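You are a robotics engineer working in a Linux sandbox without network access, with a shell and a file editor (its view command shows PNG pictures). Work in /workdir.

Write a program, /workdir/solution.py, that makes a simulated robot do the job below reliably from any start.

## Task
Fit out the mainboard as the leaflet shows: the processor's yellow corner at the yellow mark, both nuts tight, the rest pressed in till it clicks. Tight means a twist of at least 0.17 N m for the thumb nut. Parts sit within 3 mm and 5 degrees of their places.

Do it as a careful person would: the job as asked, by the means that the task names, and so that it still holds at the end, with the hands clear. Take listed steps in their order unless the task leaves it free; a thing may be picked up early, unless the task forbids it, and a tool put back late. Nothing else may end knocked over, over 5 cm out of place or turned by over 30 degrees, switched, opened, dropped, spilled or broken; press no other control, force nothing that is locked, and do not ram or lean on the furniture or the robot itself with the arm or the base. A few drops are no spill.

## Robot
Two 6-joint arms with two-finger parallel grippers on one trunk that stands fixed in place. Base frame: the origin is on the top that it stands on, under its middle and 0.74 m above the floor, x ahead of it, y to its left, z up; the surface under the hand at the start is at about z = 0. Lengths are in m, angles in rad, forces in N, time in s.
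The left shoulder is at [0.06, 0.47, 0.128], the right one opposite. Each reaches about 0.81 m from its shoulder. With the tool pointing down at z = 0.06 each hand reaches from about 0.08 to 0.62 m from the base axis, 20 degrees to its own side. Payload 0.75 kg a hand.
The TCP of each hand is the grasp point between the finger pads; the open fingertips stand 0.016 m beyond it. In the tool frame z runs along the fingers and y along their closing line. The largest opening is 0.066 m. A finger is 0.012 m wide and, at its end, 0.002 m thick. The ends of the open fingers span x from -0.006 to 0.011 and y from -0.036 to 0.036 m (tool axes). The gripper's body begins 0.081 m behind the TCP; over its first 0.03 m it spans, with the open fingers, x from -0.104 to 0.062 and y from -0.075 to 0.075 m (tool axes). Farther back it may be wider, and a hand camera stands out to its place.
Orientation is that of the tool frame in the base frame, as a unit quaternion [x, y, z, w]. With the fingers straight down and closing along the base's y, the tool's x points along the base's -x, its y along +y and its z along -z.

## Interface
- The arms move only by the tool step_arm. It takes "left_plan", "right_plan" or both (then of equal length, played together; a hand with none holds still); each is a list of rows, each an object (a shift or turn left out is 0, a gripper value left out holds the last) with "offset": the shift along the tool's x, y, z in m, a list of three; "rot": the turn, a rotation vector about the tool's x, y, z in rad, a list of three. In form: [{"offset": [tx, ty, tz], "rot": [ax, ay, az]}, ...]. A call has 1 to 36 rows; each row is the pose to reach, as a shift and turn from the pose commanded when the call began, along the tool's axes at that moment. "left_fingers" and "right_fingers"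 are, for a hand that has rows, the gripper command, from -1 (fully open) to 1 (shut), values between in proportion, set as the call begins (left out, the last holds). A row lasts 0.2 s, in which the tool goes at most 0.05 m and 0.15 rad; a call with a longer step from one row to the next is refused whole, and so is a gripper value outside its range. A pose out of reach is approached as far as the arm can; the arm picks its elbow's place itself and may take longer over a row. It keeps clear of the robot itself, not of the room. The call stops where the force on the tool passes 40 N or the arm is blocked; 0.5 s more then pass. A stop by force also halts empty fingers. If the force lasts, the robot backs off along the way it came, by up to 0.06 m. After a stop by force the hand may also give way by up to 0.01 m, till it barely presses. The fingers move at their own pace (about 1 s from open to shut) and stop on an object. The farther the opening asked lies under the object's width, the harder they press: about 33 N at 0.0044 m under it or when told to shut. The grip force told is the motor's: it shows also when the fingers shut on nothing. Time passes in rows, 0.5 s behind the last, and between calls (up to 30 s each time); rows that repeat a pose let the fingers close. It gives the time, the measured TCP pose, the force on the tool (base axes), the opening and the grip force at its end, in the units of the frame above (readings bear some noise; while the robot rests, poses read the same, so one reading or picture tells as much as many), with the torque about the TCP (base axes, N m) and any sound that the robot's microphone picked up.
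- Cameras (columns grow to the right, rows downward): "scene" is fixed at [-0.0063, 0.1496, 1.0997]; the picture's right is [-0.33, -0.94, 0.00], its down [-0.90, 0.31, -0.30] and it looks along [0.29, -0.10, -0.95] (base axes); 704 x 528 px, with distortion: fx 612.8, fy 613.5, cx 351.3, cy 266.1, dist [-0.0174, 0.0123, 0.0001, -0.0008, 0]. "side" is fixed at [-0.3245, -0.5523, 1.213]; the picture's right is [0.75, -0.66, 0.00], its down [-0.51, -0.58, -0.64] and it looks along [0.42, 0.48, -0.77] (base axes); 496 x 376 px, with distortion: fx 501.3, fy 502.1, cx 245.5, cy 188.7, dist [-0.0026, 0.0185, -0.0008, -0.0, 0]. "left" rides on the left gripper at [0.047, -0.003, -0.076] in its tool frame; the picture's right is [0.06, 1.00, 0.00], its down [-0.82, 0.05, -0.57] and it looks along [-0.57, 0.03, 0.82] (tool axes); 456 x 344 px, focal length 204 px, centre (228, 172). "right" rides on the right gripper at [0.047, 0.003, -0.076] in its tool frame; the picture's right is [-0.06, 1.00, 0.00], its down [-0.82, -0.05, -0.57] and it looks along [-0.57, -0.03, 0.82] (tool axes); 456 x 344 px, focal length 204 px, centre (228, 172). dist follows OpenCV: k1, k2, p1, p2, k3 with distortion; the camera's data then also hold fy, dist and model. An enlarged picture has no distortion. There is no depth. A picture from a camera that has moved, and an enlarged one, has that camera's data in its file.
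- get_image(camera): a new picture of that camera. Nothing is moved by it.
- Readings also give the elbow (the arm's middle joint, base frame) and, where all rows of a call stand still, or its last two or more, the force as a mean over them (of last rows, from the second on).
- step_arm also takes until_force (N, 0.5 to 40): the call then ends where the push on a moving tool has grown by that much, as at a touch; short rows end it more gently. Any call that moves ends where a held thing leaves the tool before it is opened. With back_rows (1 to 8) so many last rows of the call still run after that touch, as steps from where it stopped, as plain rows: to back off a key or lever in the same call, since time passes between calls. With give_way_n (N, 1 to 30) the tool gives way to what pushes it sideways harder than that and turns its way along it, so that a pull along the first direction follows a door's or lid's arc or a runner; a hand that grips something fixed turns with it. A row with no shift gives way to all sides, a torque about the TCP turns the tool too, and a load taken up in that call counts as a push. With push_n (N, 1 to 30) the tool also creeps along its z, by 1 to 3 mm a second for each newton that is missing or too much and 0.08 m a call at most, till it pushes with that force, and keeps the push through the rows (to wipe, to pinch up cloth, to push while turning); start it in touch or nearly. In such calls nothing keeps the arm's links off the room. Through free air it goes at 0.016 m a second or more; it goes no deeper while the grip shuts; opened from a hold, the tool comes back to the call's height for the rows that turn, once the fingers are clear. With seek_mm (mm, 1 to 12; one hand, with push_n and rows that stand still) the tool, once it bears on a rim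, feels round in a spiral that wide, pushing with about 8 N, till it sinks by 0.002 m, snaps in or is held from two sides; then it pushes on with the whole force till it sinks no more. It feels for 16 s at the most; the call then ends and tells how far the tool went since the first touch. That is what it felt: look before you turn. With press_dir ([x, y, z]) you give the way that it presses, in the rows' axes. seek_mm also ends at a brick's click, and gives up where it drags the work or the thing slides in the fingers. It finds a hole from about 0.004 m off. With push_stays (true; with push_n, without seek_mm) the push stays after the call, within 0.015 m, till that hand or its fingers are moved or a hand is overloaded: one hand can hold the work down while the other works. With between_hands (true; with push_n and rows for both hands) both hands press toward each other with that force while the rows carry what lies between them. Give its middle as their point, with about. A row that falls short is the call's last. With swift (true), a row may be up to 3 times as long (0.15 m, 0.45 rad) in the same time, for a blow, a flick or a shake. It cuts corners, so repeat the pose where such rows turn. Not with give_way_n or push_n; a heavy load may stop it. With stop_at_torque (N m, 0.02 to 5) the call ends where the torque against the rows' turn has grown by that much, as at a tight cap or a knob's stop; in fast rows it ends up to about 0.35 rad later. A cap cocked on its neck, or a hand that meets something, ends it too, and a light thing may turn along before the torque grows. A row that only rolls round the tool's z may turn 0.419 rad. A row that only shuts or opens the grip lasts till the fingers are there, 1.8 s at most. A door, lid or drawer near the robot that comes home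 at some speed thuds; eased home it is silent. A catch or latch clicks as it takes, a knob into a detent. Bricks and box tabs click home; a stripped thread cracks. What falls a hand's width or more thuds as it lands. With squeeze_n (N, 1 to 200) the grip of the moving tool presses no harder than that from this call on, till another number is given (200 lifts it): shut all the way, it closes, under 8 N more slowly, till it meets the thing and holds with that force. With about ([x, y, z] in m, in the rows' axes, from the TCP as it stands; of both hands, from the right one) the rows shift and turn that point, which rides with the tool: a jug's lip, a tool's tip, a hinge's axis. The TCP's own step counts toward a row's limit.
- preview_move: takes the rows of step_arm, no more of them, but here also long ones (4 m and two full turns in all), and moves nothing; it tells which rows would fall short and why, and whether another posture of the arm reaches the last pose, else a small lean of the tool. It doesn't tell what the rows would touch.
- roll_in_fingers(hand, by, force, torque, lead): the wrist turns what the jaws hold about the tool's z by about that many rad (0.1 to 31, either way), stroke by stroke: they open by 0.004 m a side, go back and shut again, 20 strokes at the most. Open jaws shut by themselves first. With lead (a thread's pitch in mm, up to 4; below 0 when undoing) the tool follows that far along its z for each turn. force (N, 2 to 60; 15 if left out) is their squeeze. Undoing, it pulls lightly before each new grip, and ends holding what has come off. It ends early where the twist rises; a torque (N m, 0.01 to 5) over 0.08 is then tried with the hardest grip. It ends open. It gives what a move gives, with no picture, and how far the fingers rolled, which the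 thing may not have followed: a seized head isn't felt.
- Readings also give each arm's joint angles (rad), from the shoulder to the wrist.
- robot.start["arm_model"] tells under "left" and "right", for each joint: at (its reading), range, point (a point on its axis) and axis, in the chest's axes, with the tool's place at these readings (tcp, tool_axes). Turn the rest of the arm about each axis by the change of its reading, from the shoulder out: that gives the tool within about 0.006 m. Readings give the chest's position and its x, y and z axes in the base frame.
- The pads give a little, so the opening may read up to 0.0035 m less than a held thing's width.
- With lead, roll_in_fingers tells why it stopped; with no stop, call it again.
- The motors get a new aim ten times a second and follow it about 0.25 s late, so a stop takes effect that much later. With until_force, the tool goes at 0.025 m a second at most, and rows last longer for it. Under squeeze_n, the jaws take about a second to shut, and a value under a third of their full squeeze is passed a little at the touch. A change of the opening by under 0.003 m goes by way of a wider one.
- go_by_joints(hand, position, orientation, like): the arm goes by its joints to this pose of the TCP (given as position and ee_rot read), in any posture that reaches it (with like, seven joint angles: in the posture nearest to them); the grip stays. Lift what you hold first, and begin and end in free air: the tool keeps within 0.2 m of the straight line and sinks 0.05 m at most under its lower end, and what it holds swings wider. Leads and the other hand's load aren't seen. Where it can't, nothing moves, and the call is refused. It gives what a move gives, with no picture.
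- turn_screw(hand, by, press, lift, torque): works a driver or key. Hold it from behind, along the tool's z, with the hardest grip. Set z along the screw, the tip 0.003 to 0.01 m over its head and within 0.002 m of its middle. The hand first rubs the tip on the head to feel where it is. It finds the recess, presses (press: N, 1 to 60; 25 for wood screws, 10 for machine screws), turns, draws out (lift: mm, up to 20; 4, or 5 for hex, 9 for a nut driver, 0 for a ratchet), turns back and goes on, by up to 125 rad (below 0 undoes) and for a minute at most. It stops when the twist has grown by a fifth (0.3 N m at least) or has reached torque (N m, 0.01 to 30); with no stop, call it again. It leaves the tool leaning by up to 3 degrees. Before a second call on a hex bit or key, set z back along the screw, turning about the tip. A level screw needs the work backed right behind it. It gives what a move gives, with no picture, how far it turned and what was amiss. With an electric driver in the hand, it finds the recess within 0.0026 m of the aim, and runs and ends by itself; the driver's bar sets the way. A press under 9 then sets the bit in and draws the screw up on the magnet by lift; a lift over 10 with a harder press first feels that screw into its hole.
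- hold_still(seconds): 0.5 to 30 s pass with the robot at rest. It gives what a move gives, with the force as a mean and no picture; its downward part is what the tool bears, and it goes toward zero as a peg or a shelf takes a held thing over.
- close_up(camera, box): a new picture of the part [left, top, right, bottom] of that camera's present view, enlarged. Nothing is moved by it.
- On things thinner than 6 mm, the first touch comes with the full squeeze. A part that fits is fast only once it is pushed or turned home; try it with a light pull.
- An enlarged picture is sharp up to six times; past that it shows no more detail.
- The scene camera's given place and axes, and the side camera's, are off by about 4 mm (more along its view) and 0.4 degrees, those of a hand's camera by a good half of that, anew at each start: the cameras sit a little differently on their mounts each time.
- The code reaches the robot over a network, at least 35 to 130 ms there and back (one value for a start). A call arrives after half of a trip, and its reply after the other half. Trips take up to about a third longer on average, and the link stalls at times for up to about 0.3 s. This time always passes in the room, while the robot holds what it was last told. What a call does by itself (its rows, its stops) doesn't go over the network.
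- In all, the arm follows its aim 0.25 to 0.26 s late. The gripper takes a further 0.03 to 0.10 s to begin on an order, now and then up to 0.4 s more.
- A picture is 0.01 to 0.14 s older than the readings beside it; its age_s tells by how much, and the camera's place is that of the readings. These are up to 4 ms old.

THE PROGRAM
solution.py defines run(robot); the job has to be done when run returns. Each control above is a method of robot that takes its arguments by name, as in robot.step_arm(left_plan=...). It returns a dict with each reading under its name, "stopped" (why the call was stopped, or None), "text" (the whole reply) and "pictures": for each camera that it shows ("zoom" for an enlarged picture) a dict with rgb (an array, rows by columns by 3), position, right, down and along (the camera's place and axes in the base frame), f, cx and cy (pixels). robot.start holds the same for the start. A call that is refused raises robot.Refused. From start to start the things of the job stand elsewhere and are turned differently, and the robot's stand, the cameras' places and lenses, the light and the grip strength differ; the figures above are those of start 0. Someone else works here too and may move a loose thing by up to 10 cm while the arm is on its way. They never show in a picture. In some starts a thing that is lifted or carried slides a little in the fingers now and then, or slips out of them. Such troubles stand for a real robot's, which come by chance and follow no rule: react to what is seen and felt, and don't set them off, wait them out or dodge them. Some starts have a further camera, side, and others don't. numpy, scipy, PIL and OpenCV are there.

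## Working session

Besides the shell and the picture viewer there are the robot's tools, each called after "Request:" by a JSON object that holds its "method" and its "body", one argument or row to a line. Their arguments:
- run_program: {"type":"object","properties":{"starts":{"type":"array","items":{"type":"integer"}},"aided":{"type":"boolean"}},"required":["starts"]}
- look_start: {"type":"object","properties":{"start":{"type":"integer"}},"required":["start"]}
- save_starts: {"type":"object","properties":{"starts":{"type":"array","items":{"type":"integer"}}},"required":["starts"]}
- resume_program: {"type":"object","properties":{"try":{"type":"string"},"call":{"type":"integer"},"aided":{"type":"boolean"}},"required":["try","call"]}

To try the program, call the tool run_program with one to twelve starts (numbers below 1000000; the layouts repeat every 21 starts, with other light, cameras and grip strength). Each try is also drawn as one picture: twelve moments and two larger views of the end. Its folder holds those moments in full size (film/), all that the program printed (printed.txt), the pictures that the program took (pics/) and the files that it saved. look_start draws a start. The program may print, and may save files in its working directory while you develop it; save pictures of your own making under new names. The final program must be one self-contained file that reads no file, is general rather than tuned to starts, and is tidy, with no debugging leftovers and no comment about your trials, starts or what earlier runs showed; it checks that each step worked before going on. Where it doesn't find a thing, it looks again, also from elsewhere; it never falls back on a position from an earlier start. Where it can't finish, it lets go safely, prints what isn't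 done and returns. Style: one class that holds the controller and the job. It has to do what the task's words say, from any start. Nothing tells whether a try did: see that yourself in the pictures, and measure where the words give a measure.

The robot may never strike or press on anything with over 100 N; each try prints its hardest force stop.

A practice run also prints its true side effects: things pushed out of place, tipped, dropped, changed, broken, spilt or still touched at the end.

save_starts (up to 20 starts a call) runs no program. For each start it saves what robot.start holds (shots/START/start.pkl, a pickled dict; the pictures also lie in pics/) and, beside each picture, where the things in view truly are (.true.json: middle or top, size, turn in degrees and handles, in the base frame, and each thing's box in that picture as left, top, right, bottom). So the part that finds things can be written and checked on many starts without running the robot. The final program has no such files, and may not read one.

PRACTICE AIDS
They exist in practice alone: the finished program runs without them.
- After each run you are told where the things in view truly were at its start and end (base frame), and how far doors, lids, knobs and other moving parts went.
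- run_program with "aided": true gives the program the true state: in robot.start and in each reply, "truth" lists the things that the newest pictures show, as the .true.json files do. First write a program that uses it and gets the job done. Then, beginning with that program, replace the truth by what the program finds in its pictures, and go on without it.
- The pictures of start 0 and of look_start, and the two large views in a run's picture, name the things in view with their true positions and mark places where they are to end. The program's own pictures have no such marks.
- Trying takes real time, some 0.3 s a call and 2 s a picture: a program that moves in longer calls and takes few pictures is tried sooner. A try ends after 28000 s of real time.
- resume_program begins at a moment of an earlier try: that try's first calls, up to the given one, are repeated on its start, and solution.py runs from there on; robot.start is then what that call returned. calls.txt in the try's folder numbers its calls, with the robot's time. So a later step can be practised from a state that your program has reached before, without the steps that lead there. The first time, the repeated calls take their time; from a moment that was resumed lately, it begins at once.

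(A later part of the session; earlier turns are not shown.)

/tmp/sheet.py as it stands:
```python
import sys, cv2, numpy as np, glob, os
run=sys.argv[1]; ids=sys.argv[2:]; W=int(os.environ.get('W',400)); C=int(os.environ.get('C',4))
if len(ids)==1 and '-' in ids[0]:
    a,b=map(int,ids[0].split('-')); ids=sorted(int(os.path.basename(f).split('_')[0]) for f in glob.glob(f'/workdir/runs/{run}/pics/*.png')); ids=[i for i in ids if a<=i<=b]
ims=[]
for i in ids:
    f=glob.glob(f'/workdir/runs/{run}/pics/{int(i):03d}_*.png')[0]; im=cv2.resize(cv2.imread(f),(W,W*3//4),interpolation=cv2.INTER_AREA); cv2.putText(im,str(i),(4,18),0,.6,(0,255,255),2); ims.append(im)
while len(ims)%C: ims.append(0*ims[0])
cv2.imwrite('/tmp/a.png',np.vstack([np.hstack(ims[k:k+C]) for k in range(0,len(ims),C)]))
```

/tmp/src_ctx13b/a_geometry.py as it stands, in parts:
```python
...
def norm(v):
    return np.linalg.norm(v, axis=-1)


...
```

Request:
{"method": "run_program", "body": {
  "starts": [112,113,114,116,117,118]
}}

```text
start 112: the program ran to its end; ended at 1395 s after 867 calls; force stops 1, the hardest at 40 N; side effects: none; picture: runs/044_start112/film.png
truly, at the start (base frame, m): mainboard test rig middle [0.33, 0.17, 0.026], turned -90.0 degrees; processor middle [0.303, 0.368, 0.017], turned -126.0 degrees; processor cooler middle [0.137, 0.108, 0.021], turned 42.0 degrees; thumb nut middle [0.383, 0.35, 0.008], turned -132.0 degrees; thumb nut middle [0.293, 0.428, 0.008], turned 119.0 degrees; cooler fan middle [0.497, 0.454, 0.008], turned -167.0 degrees; memory module middle [0.412, -0.016, 0.028], turned -91.0 degrees; memory module middle [0.411, -0.056, 0.028], turned -91.0 degrees; network card middle [0.222, -0.09, 0.006], turned -120.0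 degrees; sound card middle [0.461, 0.095, 0.011], turned -80.0 degrees; chip heat sink middle [0.174, 0.339, 0.008], turned 6.0 degrees; boot stick middle [0.41, -0.092, 0.029], turned -91.0 degrees; beeper middle [0.474, 0.179, 0.007], turned -134.0 degrees; card holder middle [0.381, -0.045, 0.008], turned -91.0 degrees; ball top middle [0.33, -0.175, 0.016], turned -90.0 degrees; processor rest middle [0.303, 0.368, 0.007], turned -126.0 degrees
truly, at the end (base frame, m): mainboard test rig middle [0.33, 0.17, 0.026], turned -90.0 degrees; processor middle [0.352, 0.192, 0.026], turned -90.0 degrees; processor cooler middle [0.351, 0.192, 0.05], turned 91.0 degrees; thumb nut middle [0.395, 0.192, 0.042], turned -163.0 degrees; thumb nut middle [0.309, 0.192, 0.042], turned 83.0 degrees; cooler fan middle [0.351, 0.192, 0.073], turned 91.0 degrees; memory module middle [0.349, 0.095, 0.039], turned -90.0 degrees; memory module middle [0.347, 0.125, 0.039], turned -90.0 degrees; network card middle [0.282, 0.206, 0.049], turned -90.0 degrees; sound card middle [0.254, 0.206, 0.049], turned -90.0 degrees; chip heat sink middle [0.261, 0.133, 0.029], turned -90.0 degrees; boot stick middle [0.262, 0.097, 0.046], turned 90.0 degrees; beeper middle [0.3, 0.149, 0.029], turned -148.0 degrees; address label middle [0.203, 0.645, 0.075], turned -90.0 degrees; label feeder middle [0.246, 0.645, 0.038], turned -90.0 degrees; switch box middle [0.045, 0.63, 0.009], turned -90.0 degrees
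truly, parts that move: blue mailer right inner wall turns from 90 (shut) to 0 (open) degrees: -0 at the start, -0 to -0 on the way, -0 at the end
The processor is in.
The cooler is in.
The first nut took a twist of up to 0.48 N m.
The first nut is in.
The second nut took a twist of up to 0.36 N m.
The second nut is in.
The beeper is in.
The fan is in.
The first memory module is in.
The second memory module is in.
The network card is in.
Setback with the sound card: it is not where it was seen.
The sound card is in.
The heat sink is in.
The boot stick is in.
The mainboard is fitted out.

start 113: the program ran to its end; ended at 1568 s after 1010 calls; force stops 0; side effects: none; picture: runs/044_start113/film.png
truly, at the start (base frame, m): mainboard test rig middle [0.393, 0.164, 0.026], turned -103.0 degrees; processor middle [0.218, 0.27, 0.017], turned -71.0 degrees; processor cooler middle [0.355, 0.352, 0.021], turned -96.0 degrees; thumb nut middle [0.468, 0.363, 0.008], turned 131.0 degrees; thumb nut middle [0.446, 0.458, 0.008], turned 17.0 degrees; cooler fan middle [0.229, 0.432, 0.008], turned -112.0 degrees; memory module middle [0.367, -0.005, 0.028], turned -90.0 degrees; memory module middle [0.367, -0.045, 0.028], turned -90.0 degrees; network card middle [0.164, 0.018, 0.006], turned -41.0 degrees; sound card middle [0.479, -0.049, 0.012], turned 98.0 degrees; chip heat sink middle [0.31, 0.434, 0.008], turned 160.0 degrees; boot stick middle [0.367, -0.081, 0.029], turned -90.0 degrees; beeper middle [0.48, 0.314, 0.007], turned -130.0 degrees; card holder middle [0.337, -0.035, 0.008], turned -90.0 degrees; ball top middle [0.33, -0.175, 0.016], turned -90.0 degrees; small orange button middle [0.395, -0.185, 0.015], turned -90.0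 degrees
truly, at the end (base frame, m): mainboard test rig middle [0.393, 0.164, 0.026], turned -103.0 degrees; processor middle [0.42, 0.18, 0.026], turned -103.0 degrees; processor cooler middle [0.418, 0.179, 0.05], turned -103.0 degrees; thumb nut middle [0.378, 0.19, 0.042], turned 86.0 degrees; thumb nut middle [0.462, 0.17, 0.042], turned -36.0 degrees; cooler fan middle [0.418, 0.179, 0.073], turned -103.0 degrees; memory module middle [0.394, 0.087, 0.039], turned -103.0 degrees; memory module middle [0.401, 0.116, 0.039], turned -103.0 degrees; network card middle [0.355, 0.21, 0.05], turned -103.0 degrees; sound card middle [0.328, 0.217, 0.049], turned -103.0 degrees; chip heat sink middle [0.318, 0.144, 0.029], turned 77.0 degrees; boot stick middle [0.31, 0.109, 0.046], turned -104.0 degrees; beeper middle [0.359, 0.15, 0.029], turned -81.0 degrees; address label middle [0.203, 0.645, 0.075], turned -90.0 degrees; label feeder middle [0.246, 0.645, 0.038], turned -90.0 degrees; switch box middle [0.045, 0.63, 0.009], turned -90.0 degrees
truly, parts that move: blue mailer right inner wall turns from 90 (shut) to 0 (open) degrees: -0 at the start, -0 to -0 on the way, -0 at the end
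Setback with the processor: it does not sit in its place.
The processor is in.
The cooler is in.
The first nut took a twist of up to 0.82 N m.
The first nut is in.
Setback with the second nut: it does not turn under the fingers.
Setback with the second nut: it does not turn under the fingers.
The second nut took a twist of up to 0.13 N m.
Setback with the second nut: it does not turn under the fingers.
The second nut took a twist of up to 0.61 N m.
The second nut is in.
The beeper is in.
The fan is in.
The first memory module is in.
The second memory module is in.
The sound card is in.
The network card is in.
The heat sink is in.
The boot stick is in.
The mainboard is fitted out.

start 114: the program ran to its end; ended at 1203 s after 729 calls; force stops 0; side effects: none; picture: runs/044_start114/film.png
truly, at the start (base frame, m): mainboard test rig middle [0.182, 0.212, 0.026], turned -77.0 degrees; processor middle [0.219, 0.427, 0.017], turned -83.0 degrees; processor cooler middle [0.49, 0.523, 0.021], turned -59.0 degrees; thumb nut middle [0.334, 0.305, 0.008], turned 67.0 degrees; thumb nut middle [0.399, 0.378, 0.008], turned -110.0 degrees; cooler fan middle [0.316, 0.437, 0.008], turned -124.0 degrees; memory module middle [0.308, 0.044, 0.028], turned -84.0 degrees; memory module middle [0.312, 0.004, 0.028], turned -84.0 degrees; network card middle [0.125, 0.045, 0.015], turned -55.0 degrees; sound card middle [0.147, -0.062, 0.016], turned 3.0 degrees; chip heat sink middle [0.311, 0.368, 0.008], turned 15.0 degrees; boot stick middle [0.316, -0.032, 0.029], turned -84.0 degrees; beeper middle [0.285, 0.506, 0.007], turned -103.0 degrees; arcade stick case middle [0.28, -0.39, 0.026], turned -90.0 degrees; leaflet middle [0.579, -0.39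, 0.133], turned -90.0 degrees; processor rest middle [0.219, 0.427, 0.007], turned -83.0 degrees
truly, at the end (base frame, m): mainboard test rig middle [0.182, 0.212, 0.026], turned -77.0 degrees; processor middle [0.198, 0.238, 0.026], turned -77.0 degrees; processor cooler middle [0.197, 0.238, 0.05], turned -75.0 degrees; thumb nut middle [0.157, 0.228, 0.042], turned 67.0 degrees; thumb nut middle [0.24, 0.248, 0.042], turned -128.0 degrees; cooler fan middle [0.197, 0.238, 0.073], turned -76.0 degrees; memory module middle [0.21, 0.172, 0.039], turned -77.0 degrees; memory module middle [0.217, 0.143, 0.039], turned -77.0 degrees; network card middle [0.127, 0.236, 0.049], turned -77.0 degrees; sound card middle [0.1, 0.23, 0.049], turned -77.0 degrees; chip heat sink middle [0.123, 0.16, 0.029], turned -77.0 degrees; boot stick middle [0.133, 0.125, 0.046], turned -78.0 degrees; beeper middle [0.158, 0.185, 0.029], turned -150.0 degrees; address label middle [0.153, 0.695, 0.075], turned -90.0 degrees; label feeder middle [0.196, 0.695, 0.038], turned -90.0 degrees; processor rest middle [0.218, 0.427, 0.007], turned -83.0 degrees
The processor is in.
The cooler is in.
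The first nut took a twist of up to 0.35 N m.
The first nut is in.
The second nut took a twist of up to 0.48 N m.
The second nut is in.
The beeper is in.
Setback with the fan: it is not where it was seen.
The fan is in.
The first memory module is in.
The second memory module is in.
The sound card is in.
The network card is in.
The heat sink is in.
The boot stick is in.
The mainboard is fitted out.

start 116: the program ran to its end; ended at 1291 s after 799 calls; force stops 0; side effects: none; picture: runs/044_start116/film.png
truly, at the start (base frame, m): mainboard test rig middle [0.349, 0.174, 0.026], turned 98.0 degrees; processor middle [0.168, 0.261, 0.017], turned -126.0 degrees; processor cooler middle [0.369, 0.349, 0.021], turned -73.0 degrees; thumb nut middle [0.489, 0.429, 0.008], turned -157.0 degrees; thumb nut middle [0.366, 0.435, 0.008], turned 180.0 degrees; cooler fan middle [0.161, 0.354, 0.008], turned -100.0 degrees; memory module middle [0.393, 0.007, 0.028], turned -84.0 degrees; memory module middle [0.397, -0.033, 0.028], turned -84.0 degrees; network card middle [0.166, -0.024, 0.006], turned -10.0 degrees; sound card middle [0.243, -0.123, 0.006], turned -46.0 degrees; chip heat sink middle [0.492, 0.334, 0.008], turned -106.0 degrees; boot stick middle [0.401, -0.069, 0.029], turned -84.0 degrees; beeper middle [0.245, 0.405, 0.007], turned 142.0 degrees; arcade stick case middle [0.33, -0.44, 0.026], turned -90.0 degrees; leaflet middle [0.629, -0.44, 0.133], turned -90.0 degrees; shaft sleeve middle [0.395, -0.25, 0.016], turned -90.0 degrees
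truly, at the end (base frame, m): mainboard test rig middle [0.349, 0.174, 0.026], turned 98.0 degrees; processor middle [0.331, 0.149, 0.026], turned 98.0 degrees; processor cooler middle [0.332, 0.149, 0.05], turned -81.0 degrees; thumb nut middle [0.373, 0.155, 0.042], turned 152.0 degrees; thumb nut middle [0.288, 0.143, 0.042], turned -175.0 degrees; cooler fan middle [0.332, 0.149, 0.073], turned -171.0 degrees; memory module middle [0.321, 0.246, 0.039], turned 98.0 degrees; memory module middle [0.325, 0.216, 0.04], turned 98.0 degrees; network card middle [0.402, 0.144, 0.049], turned 98.0 degrees; sound card middle [0.43, 0.147, 0.049], turned 98.0 degrees; chip heat sink middle [0.413, 0.22, 0.029], turned -82.0 degrees; boot stick middle [0.407, 0.256, 0.045], turned -83.0 degrees; beeper middle [0.376, 0.199, 0.029], turned 121.0 degrees; address label middle [0.203, 0.645, 0.075], turned -90.0 degrees; label feeder middle [0.246, 0.645, 0.038], turned -90.0 degrees; switch box middle [0.045, 0.63, 0.009], turned -90.0 degrees
The processor is in.
Setback with the cooler: it is not where it was seen.
The cooler is in.
The first nut took a twist of up to 0.30 N m.
The first nut is in.
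The second nut took a twist of up to 0.83 N m.
The second nut is in.
The beeper is in.
Setback with the fan: the arm was stopped on its way.
The fan is in.
The first memory module is in.
The second memory module is in.
Setback with the sound card: it does not sit in its place.
The sound card is in.
The network card is in.
The heat sink is in.
The boot stick is in.
The mainboard is fitted out.

start 117: the program ran to its end; ended at 1191 s after 759 calls; force stops 0; side effects: none; picture: runs/044_start117/film.png
truly, at the start (base frame, m): mainboard test rig middle [0.347, 0.144, 0.026], turned 2.0 degrees; processor middle [0.186, 0.354, 0.017], turned -63.0 degrees; processor cooler middle [0.298, 0.417, 0.021], turned -86.0 degrees; thumb nut middle [0.36, 0.319, 0.008], turned 170.0 degrees; thumb nut middle [0.458, 0.347, 0.008], turned 109.0 degrees; cooler fan middle [0.45, 0.473, 0.008], turned -121.0 degrees; memory module middle [0.378, -0.014, 0.028], turned -88.0 degrees; memory module middle [0.379, -0.053, 0.028], turned -88.0 degrees; network card middle [0.197, 0.183, 0.006], turned -90.0 degrees; sound card middle [0.249, -0.047, 0.038], turned -88.0 degrees; chip heat sink middle [0.269, 0.497, 0.008], turned 0.0 degrees; boot stick middle [0.38, -0.089, 0.029], turned -88.0 degrees; beeper middle [0.243, 0.33, 0.007], turned -40.0 degrees; card holder middle [0.349, -0.044, 0.008], turned -88.0 degrees; ball top middle [0.33, -0.175, 0.016], turned -90.0 degrees; small orange button middle [0.395, -0.185, 0.015], turned -90.0 degrees
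truly, at the end (base frame, m): mainboard test rig middle [0.347, 0.144, 0.026], turned 2.0 degrees; processor middle [0.324, 0.165, 0.026], turned 3.0 degrees; processor cooler middle [0.324, 0.164, 0.05], turned -177.0 degrees; thumb nut middle [0.323, 0.208, 0.042], turned 84.0 degrees; thumb nut middle [0.326, 0.122, 0.042], turned 10.0 degrees; cooler fan middle [0.324, 0.164, 0.073], turned -177.0 degrees; memory module middle [0.421, 0.165, 0.04], turned 2.0 degrees; memory module middle [0.391, 0.163, 0.039], turned 2.0 degrees; network card middle [0.312, 0.095, 0.049], turned 2.0 degrees; sound card middle [0.313, 0.067, 0.049], turned 2.0 degrees; chip heat sink middle [0.386, 0.076, 0.029], turned 2.0 degrees; boot stick middle [0.422, 0.079, 0.045], turned 2.0 degrees; beeper middle [0.369, 0.115, 0.029], turned -71.0 degrees; address label middle [0.203, 0.645, 0.075], turned -90.0 degrees; label feeder middle [0.246, 0.645, 0.038], turned -90.0 degrees; arcade stick case middle [0.33, -0.44, 0.026], turned -90.0 degrees
The processor is in.
The cooler is in.
The first nut took a twist of up to 0.36 N m.
The first nut is in.
The second nut took a twist of up to 0.75 N m.
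The second nut is in.
The beeper is in.
The fan is in.
The first memory module is in.
The second memory module is in.
The sound card is in.
The network card is in.
The heat sink is in.
The boot stick is in.
The mainboard is fitted out.

start 118: the program ran to its end; ended at 1192 s after 747 calls; force stops 0; side effects: none; picture: runs/044_start118/film.png
truly, at the start (base frame, m): mainboard test rig middle [0.342, 0.174, 0.026], turned -85.0 degrees; processor middle [0.252, 0.341, 0.017], turned -124.0 degrees; processor cooler middle [0.35, 0.357, 0.021], turned -77.0 degrees; thumb nut middle [0.444, 0.416, 0.008], turned -178.0 degrees; thumb nut middle [0.534, 0.416, 0.008], turned -9.0 degrees; cooler fan middle [0.152, 0.199, 0.008], turned 137.0 degrees; memory module middle [0.367, 0.004, 0.028], turned -87.0 degrees; memory module middle [0.369, -0.036, 0.028], turned -87.0 degrees; network card middle [0.156, -0.06, 0.006], turned -55.0 degrees; sound card middle [0.238, -0.14, 0.006], turned 13.0 degrees; chip heat sink middle [0.424, 0.499, 0.008], turned 74.0 degrees; boot stick middle [0.371, -0.072, 0.029], turned -87.0 degrees; beeper middle [0.498, 0.351, 0.007], turned -154.0 degrees; card holder middle [0.339, -0.027, 0.008], turned -87.0 degrees; ball top middle [0.33, -0.175, 0.016], turned -90.0 degrees; small orange button middle [0.395, -0.185, 0.015], turned -90.0 degrees
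truly, at the end (base frame, m): mainboard test rig middle [0.342, 0.174, 0.026], turned -85.0 degrees; processor middle [0.362, 0.198, 0.026], turned -85.0 degrees; processor cooler middle [0.361, 0.197, 0.05], turned -85.0 degrees; thumb nut middle [0.405, 0.201, 0.042], turned 134.0 degrees; thumb nut middle [0.319, 0.195, 0.042], turned -51.0 degrees; cooler fan middle [0.361, 0.197, 0.073], turned 95.0 degrees; memory module middle [0.364, 0.131, 0.039], turned -85.0 degrees; memory module middle [0.366, 0.101, 0.039], turned -85.0 degrees; network card middle [0.291, 0.207, 0.049], turned -85.0 degrees; sound card middle [0.264, 0.204, 0.049], turned -85.0 degrees; chip heat sink middle [0.276, 0.132, 0.029], turned -86.0 degrees; boot stick middle [0.28, 0.097, 0.045], turned -86.0 degrees; beeper middle [0.314, 0.151, 0.029], turned 149.0 degrees; address label middle [0.203, 0.645, 0.075], turned -90.0 degrees; label feeder middle [0.246, 0.645, 0.038], turned -90.0 degrees; switch box middle [0.045, 0.63, 0.009], turned -90.0 degrees
The processor is in.
The cooler is in.
The first nut took a twist of up to 0.47 N m.
The first nut is in.
The second nut took a twist of up to 0.45 N m.
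The second nut is in.
The beeper is in.
The fan is in.
The first memory module is in.
The second memory module is in.
The sound card is in.
The network card is in.
The heat sink is in.
The boot stick is in.
The mainboard is fitted out.
```

```bash
cd /workdir && cat > /tmp/ends.txt <<'EOF'
20 .33 .17 -90 | .352 .192 .026 -90 | .351 .192 .05 91 | .395 .192 .042 0 | .309 .192 .042 0 | .351 .192 .073 2 | .349 .125 .039 -90 | .349 .095 .039 -90 | .282 .206 .05 -90 | .254 .206 .049 -90 | .261 .133 .029 90 | .262 .097 .046 91 | .3 .149 .029 0
60 .355 .173 -95 | .379 .194 .026 -95 | .378 .194 .05 87 | .336 .197 .042 0 | .422 .19 .042 0 | .378 .194 .073 177 | .369 .127 .039 -95 | .367 .097 .039 -95 | .311 .214 .049 -95 | .283 .216 .049 -95 | .284 .142 .029 85 | .282 .106 .046 85 | .324 .155 .029 0
68 .372 .17 -77 | .389 .196 .026 -77 | .388 .196 .05 -76 | .431 .206 .042 0 | .347 .187 .042 0 | .388 .196 .073 -165 | .4 .13 .039 -77 | .407 .101 .039 -77 | .317 .195 .05 -77 | .29 .188 .049 -77 | .313 .118 .029 -77 | .322 .084 .046 -77 | .347 .143 .029 0
73 .301 .174 -78 | .318 .2 .026 -78 | .317 .2 .05 -77 | .36 .209 .042 0 | .276 .192 .042 0 | .317 .2 .073 -77 | .334 .105 .039 -78 | .328 .134 .04 -78 | .246 .201 .049 -78 | .219 .195 .049 -78 | .241 .124 .029 102 | .249 .089 .045 102 | .276 .148 .029 0
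112 .33 .17 -90 | .352 .192 .026 -90 | .351 .192 .05 91 | .395 .192 .042 0 | .309 .192 .042 0 | .351 .192 .073 91 | .349 .095 .039 -90 | .347 .125 .039 -90 | .282 .206 .049 -90 | .254 .206 .049 -90 | .261 .133 .029 -90 | .262 .097 .046 90 | .3 .149 .029 0
113 .393 .164 -103 | .42 .18 .026 -103 | .418 .179 .05 -103 | .378 .19 .042 0 | .462 .17 .042 0 | .418 .179 .073 -103 | .394 .087 .039 -103 | .401 .116 .039 -103 | .355 .21 .05 -103 | .328 .217 .049 -103 | .318 .144 .029 77 | .31 .109 .046 -104 | .359 .15 .029 0
114 .182 .212 -77 | .198 .238 .026 -77 | .197 .238 .05 -75 | .157 .228 .042 0 | .24 .248 .042 0 | .197 .238 .073 -76 | .21 .172 .039 -77 | .217 .143 .039 -77 | .127 .236 .049 -77 | .1 .23 .049 -77 | .123 .16 .029 -77 | .133 .125 .046 -78 | .158 .185 .029 0
116 .349 .174 98 | .331 .149 .026 98 | .332 .149 .05 -81 | .373 .155 .042 0 | .288 .143 .042 0 | .332 .149 .073 -171 | .321 .246 .039 98 | .325 .216 .04 98 | .402 .144 .049 98 | .43 .147 .049 98 | .413 .22 .029 -82 | .407 .256 .045 -83 | .376 .199 .029 0
117 .347 .144 2 | .324 .165 .026 3 | .324 .164 .05 -177 | .323 .208 .042 0 | .326 .122 .042 0 | .324 .164 .073 -177 | .421 .165 .04 2 | .391 .163 .039 2 | .312 .095 .049 2 | .313 .067 .049 2 | .386 .076 .029 2 | .422 .079 .045 2 | .369 .115 .029 0
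118 .342 .174 -85 | .362 .198 .026 -85 | .361 .197 .05 -85 | .405 .201 .042 0 | .319 .195 .042 0 | .361 .197 .073 95 | .364 .131 .039 -85 | .366 .101 .039 -85 | .291 .207 .049 -85 | .264 .204 .049 -85 | .276 .132 .029 -86 | .28 .097 .045 -86 | .314 .151 .029 0
EOF
cat > /tmp/ends.py <<'EOF'
import numpy as np,sys
S=[('cpu',[(-22,22)],26,360),('cooler',[(-22,22)],50.3,180),('nut',[(-22,65),(-22,-21)],42,0),('nut',[(-22,65),(-22,-21)],42,0),('fan',[(-22,22)],73,90),('ram',[(45,18),(75,18)],39,360),('ram',[(45,18),(75,18)],39,360),('net',[(-36,-48)],49,360),('snd',[(-36,-76)],49,360),('sink',[(37,-69)],29,180),('stick',[(73,-68)],46,180),('beeper',[(21,-30)],29,0)]
for l in open('/tmp/ends.txt'):
    p=[list(map(float,x.split())) for x in l.split('|')]; n,bx,by,a=p[0]; c,s=np.cos(np.radians(a)),np.sin(np.radians(a)); D=[];A=[]
    for (name,seats,z,sym),(x,y,zz,yaw) in zip(S,p[1:]):
        u=np.array([c*(x-bx)+s*(y-by),-s*(x-bx)+c*(y-by),zz])*1e3
        D.append((min(np.linalg.norm(u-(*q,z)) for q in seats),name)); A.append((abs((yaw-a+sym/2)%sym-sym/2) if sym else 0,name))
    print('%d worst %.1f mm (%s), %.0f deg (%s)'%(n,*max(D),*max(A)))
EOF
python3 /tmp/ends.py; for s in 113 116 112; do echo $s; ls runs/044_start$s/pics | grep png | sed 's/_zoom.png//' | sort -n | tr '\n' ' '; echo; done
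```

```text
20 worst 1.0 mm (cooler), 2 deg (fan)
60 worst 1.3 mm (cooler), 2 deg (fan)
68 worst 1.2 mm (net), 2 deg (fan)
73 worst 1.9 mm (net), 1 deg (fan)
112 worst 1.0 mm (cooler), 1 deg (fan)
113 worst 2.1 mm (cooler), 1 deg (stick)
114 worst 1.6 mm (cooler), 2 deg (cooler)
116 worst 2.1 mm (snd), 1 deg (stick)
117 worst 1.3 mm (cooler), 1 deg (fan)
118 worst 2.0 mm (stick), 1 deg (stick)
113
000_left.png 000_right.png 000_scene.png 000_side.png 007 008 009 010 011 012 013 014 015 016 020 021 022 023 024 025 026 027 028 029 032 033 037 038 041 042 045 046 049 050 052 053 056 057 058 059 060 061 062 063 064 065 071 072 076 077 079 080 083 084 086 087 090 091 097 100 102 109 110 115 116 127 128 131 132 134 137 139 140 142 144 147 152 153 159 160 184 185 187 189 191 197 198 203 204 221 222 389 391 393 398 399 404 405 421 422 473 474 486 487 619 620 681 683 685 692 693 698 699 709 710 712 713 715 717 719 724 725 730 731 748 749 751 753 755 762 763 768 769 786 787 789 802 803 805 807 809 816 817 822 823 842 843 845 858 859 861 867 869 879 881 883 892 893 898 899 916 917 919 929 930 932 936 938 947 949 951 962 963 968 969 984 985 988 990 992 998 999 1004 1005 1016 1017 1019 1021 1023 1030 1031 1036 1037 1051 1052 1054 1055 1056 1057 1058 1059 1060 1061 1062 1063 1064 
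116
000_left.png 000_right.png 000_scene.png 000_side.png 006 007 008 009 010 011 012 015 016 020 021 024 025 027 029 031 032 035 036 042 043 047 048 051 052 055 056 059 060 062 063 066 070 072 079 080 085 086 094 095 098 100 102 106 107 108 109 110 111 112 115 117 119 126 127 133 134 148 149 151 154 156 161 162 168 169 186 187 266 268 270 277 278 281 282 299 300 431 433 435 442 443 449 450 463 464 466 467 469 473 474 476 478 480 486 487 491 492 502 503 505 507 509 516 517 520 521 535 536 538 549 550 552 554 556 566 567 571 572 584 585 587 601 602 604 609 611 620 622 624 635 636 640 641 654 655 657 658 660 662 664 666 675 676 681 682 695 696 698 703 705 711 713 715 725 726 731 732 751 752 754 764 765 767 769 771 778 779 785 786 798 799 801 804 806 813 814 819 820 834 835 837 838 839 840 841 842 843 844 845 846 847 849 850 851 
112
000_left.png 000_right.png 000_scene.png 000_side.png 007 008 009 010 011 012 013 014 015 016 020 021 022 023 024 025 026 027 028 029 032 033 037 038 041 042 045 046 048 049 052 053 055 056 057 058 059 060 062 063 064 065 068 069 070 071 072 073 074 075 076 077 080 081 082 083 084 085 086 087 088 089 092 093 094 095 096 097 098 099 100 101 104 105 106 107 108 109 110 111 112 113 120 121 124 125 127 128 131 132 134 135 137 139 144 146 148 154 155 161 162 169 170 173 175 177 185 186 192 193 210 211 213 215 218 225 226 232 233 249 250 340 343 345 350 351 356 357 371 372 451 453 456 461 462 467 468 480 481 484 485 487 489 491 498 499 504 505 520 521 523 525 527 535 536 541 542 559 560 562 576 577 579 581 583 590 591 596 597 616 617 619 634 635 637 642 644 651 654 656 666 667 672 673 694 695 697 708 709 711 713 715 731 733 737 740 741 742 743 744 745 746 747 748 749 752 754 758 760 767 770 772 782 783 788 789 804 805 808 809 826 827 830 841 842 844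 846 848 855 856 859 860 869 870 872 876 878 886 887 892 893 906 907 909 910 911 912 913 914 915 916 917 918 919 
```

```bash
cd /workdir && python3 /tmp/sheet.py 044_start113 127 132 139 144 184 198 204 221 222 399 405 421 422 473 474 486 487 619 620 709; sed -n 200,670p runs/044_start113/calls.txt | awk 'NR>1{printf "%s%.1f ", ($4=="close_up"?"\n"$1"C":""),$2-p} {p=$2}' | cut -c1-1500
```

```text
3.6 1.2 3.6 1.2 3.6 1.1 3.6 1.2 3.6 1.2 3.7 1.0 3.7 1.2 3.6 1.0 1.0 1.2 3.5 1.2 3.6 1.0 1.0 1.2 3.6 1.2 3.6 1.0 1.0 0.9 3.7 1.2 3.6 1.0 1.2 3.6 1.2 3.6 1.0 3.6 1.2 3.5 1.1 3.6 1.3 3.6 1.0 1.1 1.0 3.6 1.4 3.6 0.9 1.1 3.5 1.2 2.8 1.2 1.0 1.0 1.2 1.0 1.8 1.0 1.0 1.0 1.3 1.1 1.6 1.0 1.0 1.1 1.2 1.3 1.0 1.0 1.8 0.9 1.0 1.0 1.2 1.2 1.0 1.8 1.1 1.0 1.2 1.2 1.1 1.8 1.0 1.0 1.0 1.2 1.2 1.5 1.0 1.0 1.0 1.2 1.3 1.7 1.0 1.0 1.0 1.2 1.2 1.0 1.0 2.0 1.0 1.0 1.0 1.2 1.2 1.6 1.0 1.1 1.0 1.2 1.2 1.0 1.8 1.0 1.0 1.0 1.2 1.2 1.8 1.0 1.0 1.0 1.2 1.3 1.0 1.6 1.0 1.2 1.0 1.2 1.1 1.1 1.1 1.7 1.0 1.1 1.0 1.2 1.2 1.8 5.4 
352C0.1 4.2 
354C0.1 1.7 
356C0.1 1.2 2.0 1.9 3.6 
361C0.1 
362C0.1 2.6 1.0 1.0 1.0 
367C0.1 
368C0.1 1.3 1.0 1.0 1.0 1.1 1.3 1.2 1.1 2.2 1.2 1.0 1.4 1.8 1.6 
383C0.1 
384C0.1 7.0 1.5 1.0 1.0 1.0 1.0 1.2 3.6 1.2 3.6 1.2 3.6 1.2 3.6 1.2 3.6 1.2 3.6 1.0 1.0 1.0 1.0 3.6 1.2 3.5 1.3 3.6 1.2 3.6 1.0 1.0 1.0 3.6 1.2 3.5 1.0 1.0 1.1 3.7 1.2 3.5 1.3 3.5 1.2 2.3 3.2 1.0 
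432C0.1 
433C0.1 8.6 4.0 1.5 1.0 1.0 1.0 3.6 1.2 2.2 3.6 0.9 
445C0.1 
446C0.1 8.1 4.8 1.5 1.3 2.0 1.1 1.0 1.0 1.4 1.0 1.8 1.0 1.0 1.0 1.2 1.2 1.0 1.0 1.7 1.0 1.1 1.0 1.2 1.2 1.8 1.0 1.0 1.2 1.6 1.2 1.0 1.0 1.5 1.1 1.2 1.0 1.2 1.3 1.0 1.0 1.6 0.9 1.0 1.0 1.2 1.2 1.6 1.0 1.0 1.0 1.0 1.2 1.8 1.0 1.0 0.9 1.2 1.2 1.6 1.0 1.0 1.0 1.0 1.2 1.0 1.6 1.0 0.9 1.0 2.1 1.3 1.1 1.0 1.7 1.0 1.1 0.9 1.3 1.1 1.8 1.0 1.0 1.0 1.6 1.2 1.0 1.8 1.0 1.0 1.0 1.1 1.3 1.8 1.0 1.0 1.0 1.0 1.2 1.7 1.0 1.0 1.0 1.2 1.2 1.8 1.0 1.0 1.0 1.2 1.2 1.8 1.0 1.0 1.0 1.0 1.2 1.2 1.0 1.9 1.0 1.0 1.0 3.6 1.2 2.4 3.6 1.0 
574C0.0 
575C0.1 8.2 3.6 1.7 1.3 2.1 1.1 1.0 1.0 1.2 1.0 1.0 1.6 1.1 1.0 1.0 1.6 1.4 1.0 1.0 1.6 1.0 1.0 1.0 1.2 1.2 1.0 1.0 1.8 1.0 1.0 1.0 1.2 1.2 0.9 1.0 1.8 1.1 1.0 1.0 1.2 1.2 1.0 1.6 1.0 1.0 1.1 1.2 1.2 1.0 1.0 1.5 1.0 1.0 1.1 1.2 1.2 1.6 5.9 
634C0.1 8.1 
636C0.1 1.7 
638C0.1 1.2 1.0 1.0 1.8 1.8 4.2 
645C0.1 
646C0.1 1.7 1.0 1.0 1.0 
651C0.1 
652C0.1 1.3 1.2 2.2 1.0 1.0 1.4 1.8 2.0 
661C0.0 
662C0.2 3.4 
664C0.1 
665C0.1 4.4 
667C0.0 3.9 
669C0.1 2.2 
```

View /tmp/a.png

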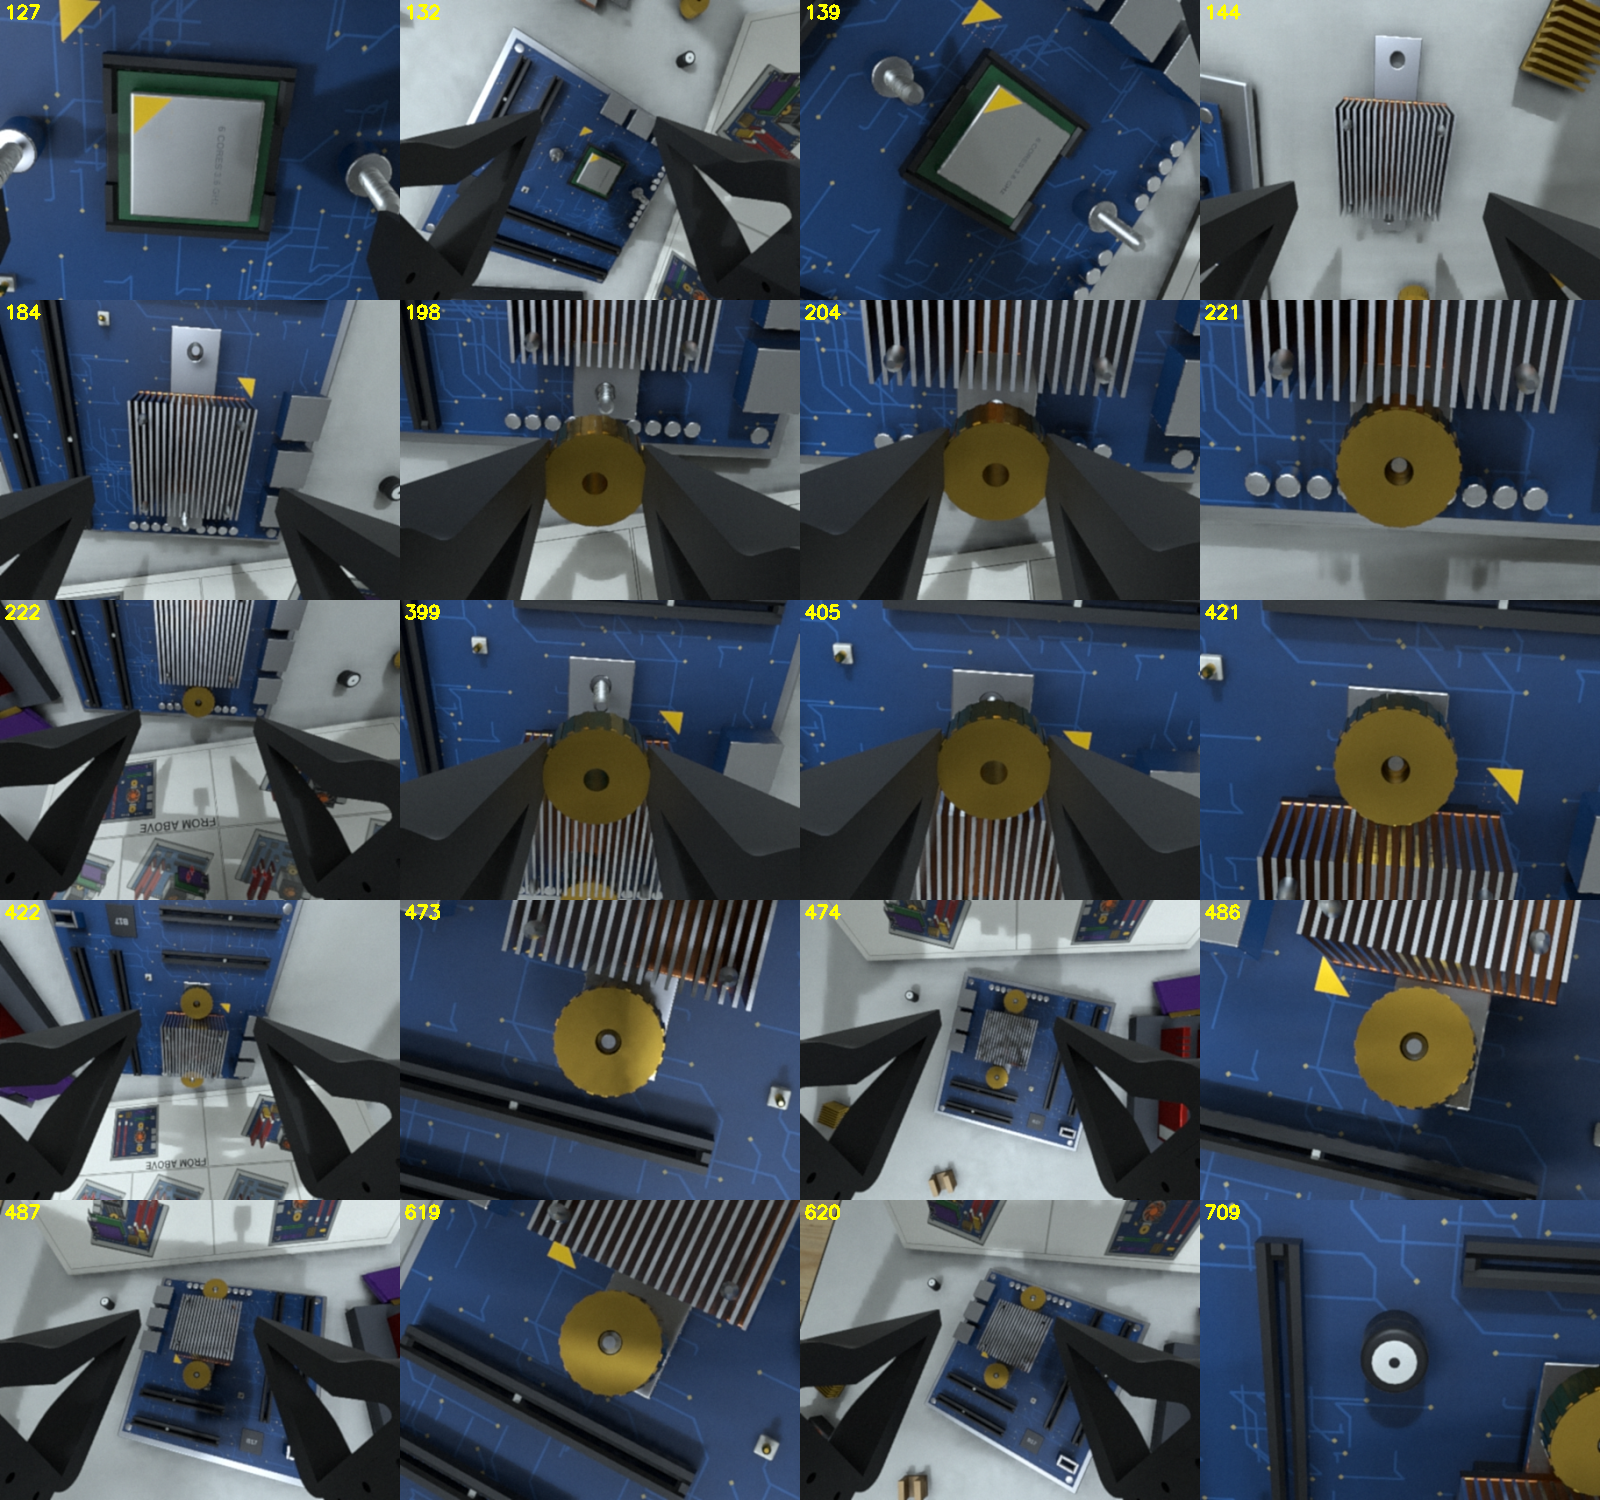

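```bash
cd /workdir && python3 /tmp/sheet.py 044_start116 469 473 476 480 487 624 636 641 654 657 660 662 664 666 676 695; cp /tmp/a.png /tmp/b.png; python3 /tmp/sheet.py 044_start112 711 713 715 731 733 737 752 754 758 760 767 770 772 783 805 826;  sed -n 655,800p runs/044_start112/calls.txt | awk 'NR>1{printf "%s%.1f ", ($4=="close_up"?"\n"$1"C":""),$2-p} {p=$2}' | tr '\n' '|' | cut -c1-1500
```

```text
1.3 2.0 1.0 |659C0.0 |660C0.2 5.2 |662C0.1 8.3 |664C0.1 1.8 |666C0.0 1.2 1.0 1.0 1.4 1.0 1.0 2.0 1.8 5.1 1.8 1.0 1.4 1.8 3.6 |681C0.1 8.1 |683C0.1 8.2 0.8 7.4 |687C0.1 7.6 0.8 |690C0.1 |691C0.1 |692C0.1 |693C0.1 |694C0.1 |695C0.2 |696C0.1 |697C0.1 |698C0.1 |699C0.1 29.8 |701C0.1 8.9 |703C0.1 9.2 0.8 6.8 |707C0.1 1.5 |709C0.1 1.6 1.0 1.0 2.4 1.8 4.4 |716C0.1 8.4 1.4 |719C0.1 1.7 |721C0.1 1.7 1.0 1.6 1.4 1.8 5.6 0.9 6.3 |730C0.0 |731C0.2 1.8 1.1 1.0 0.9 |736C0.1 |737C0.1 1.6 1.2 1.6 1.0 1.2 1.2 1.0 1.2 2.2 2.2 2.2 1.0 1.4 1.5 |752C0.1 |753C0.2 1.9 1.0 |756C0.1 |757C0.1 1.6 1.0 1.0 1.0 1.4 1.2 1.0 1.2 2.2 2.2 2.5 1.1 1.1 1.4 2.0 2.2 |774C0.1 |775C0.1 5.2 |777C0.1 2.4 1.0 1.0 1.2 2.2 2.2 2.2 1.1 2.0 1.0 |788C0.1 |789C0.1 3.7 |791C0.1 7.7 |793C0.1 2.1 |795C0.1 1.6 1.0 1.0 2.0 2.0 
```

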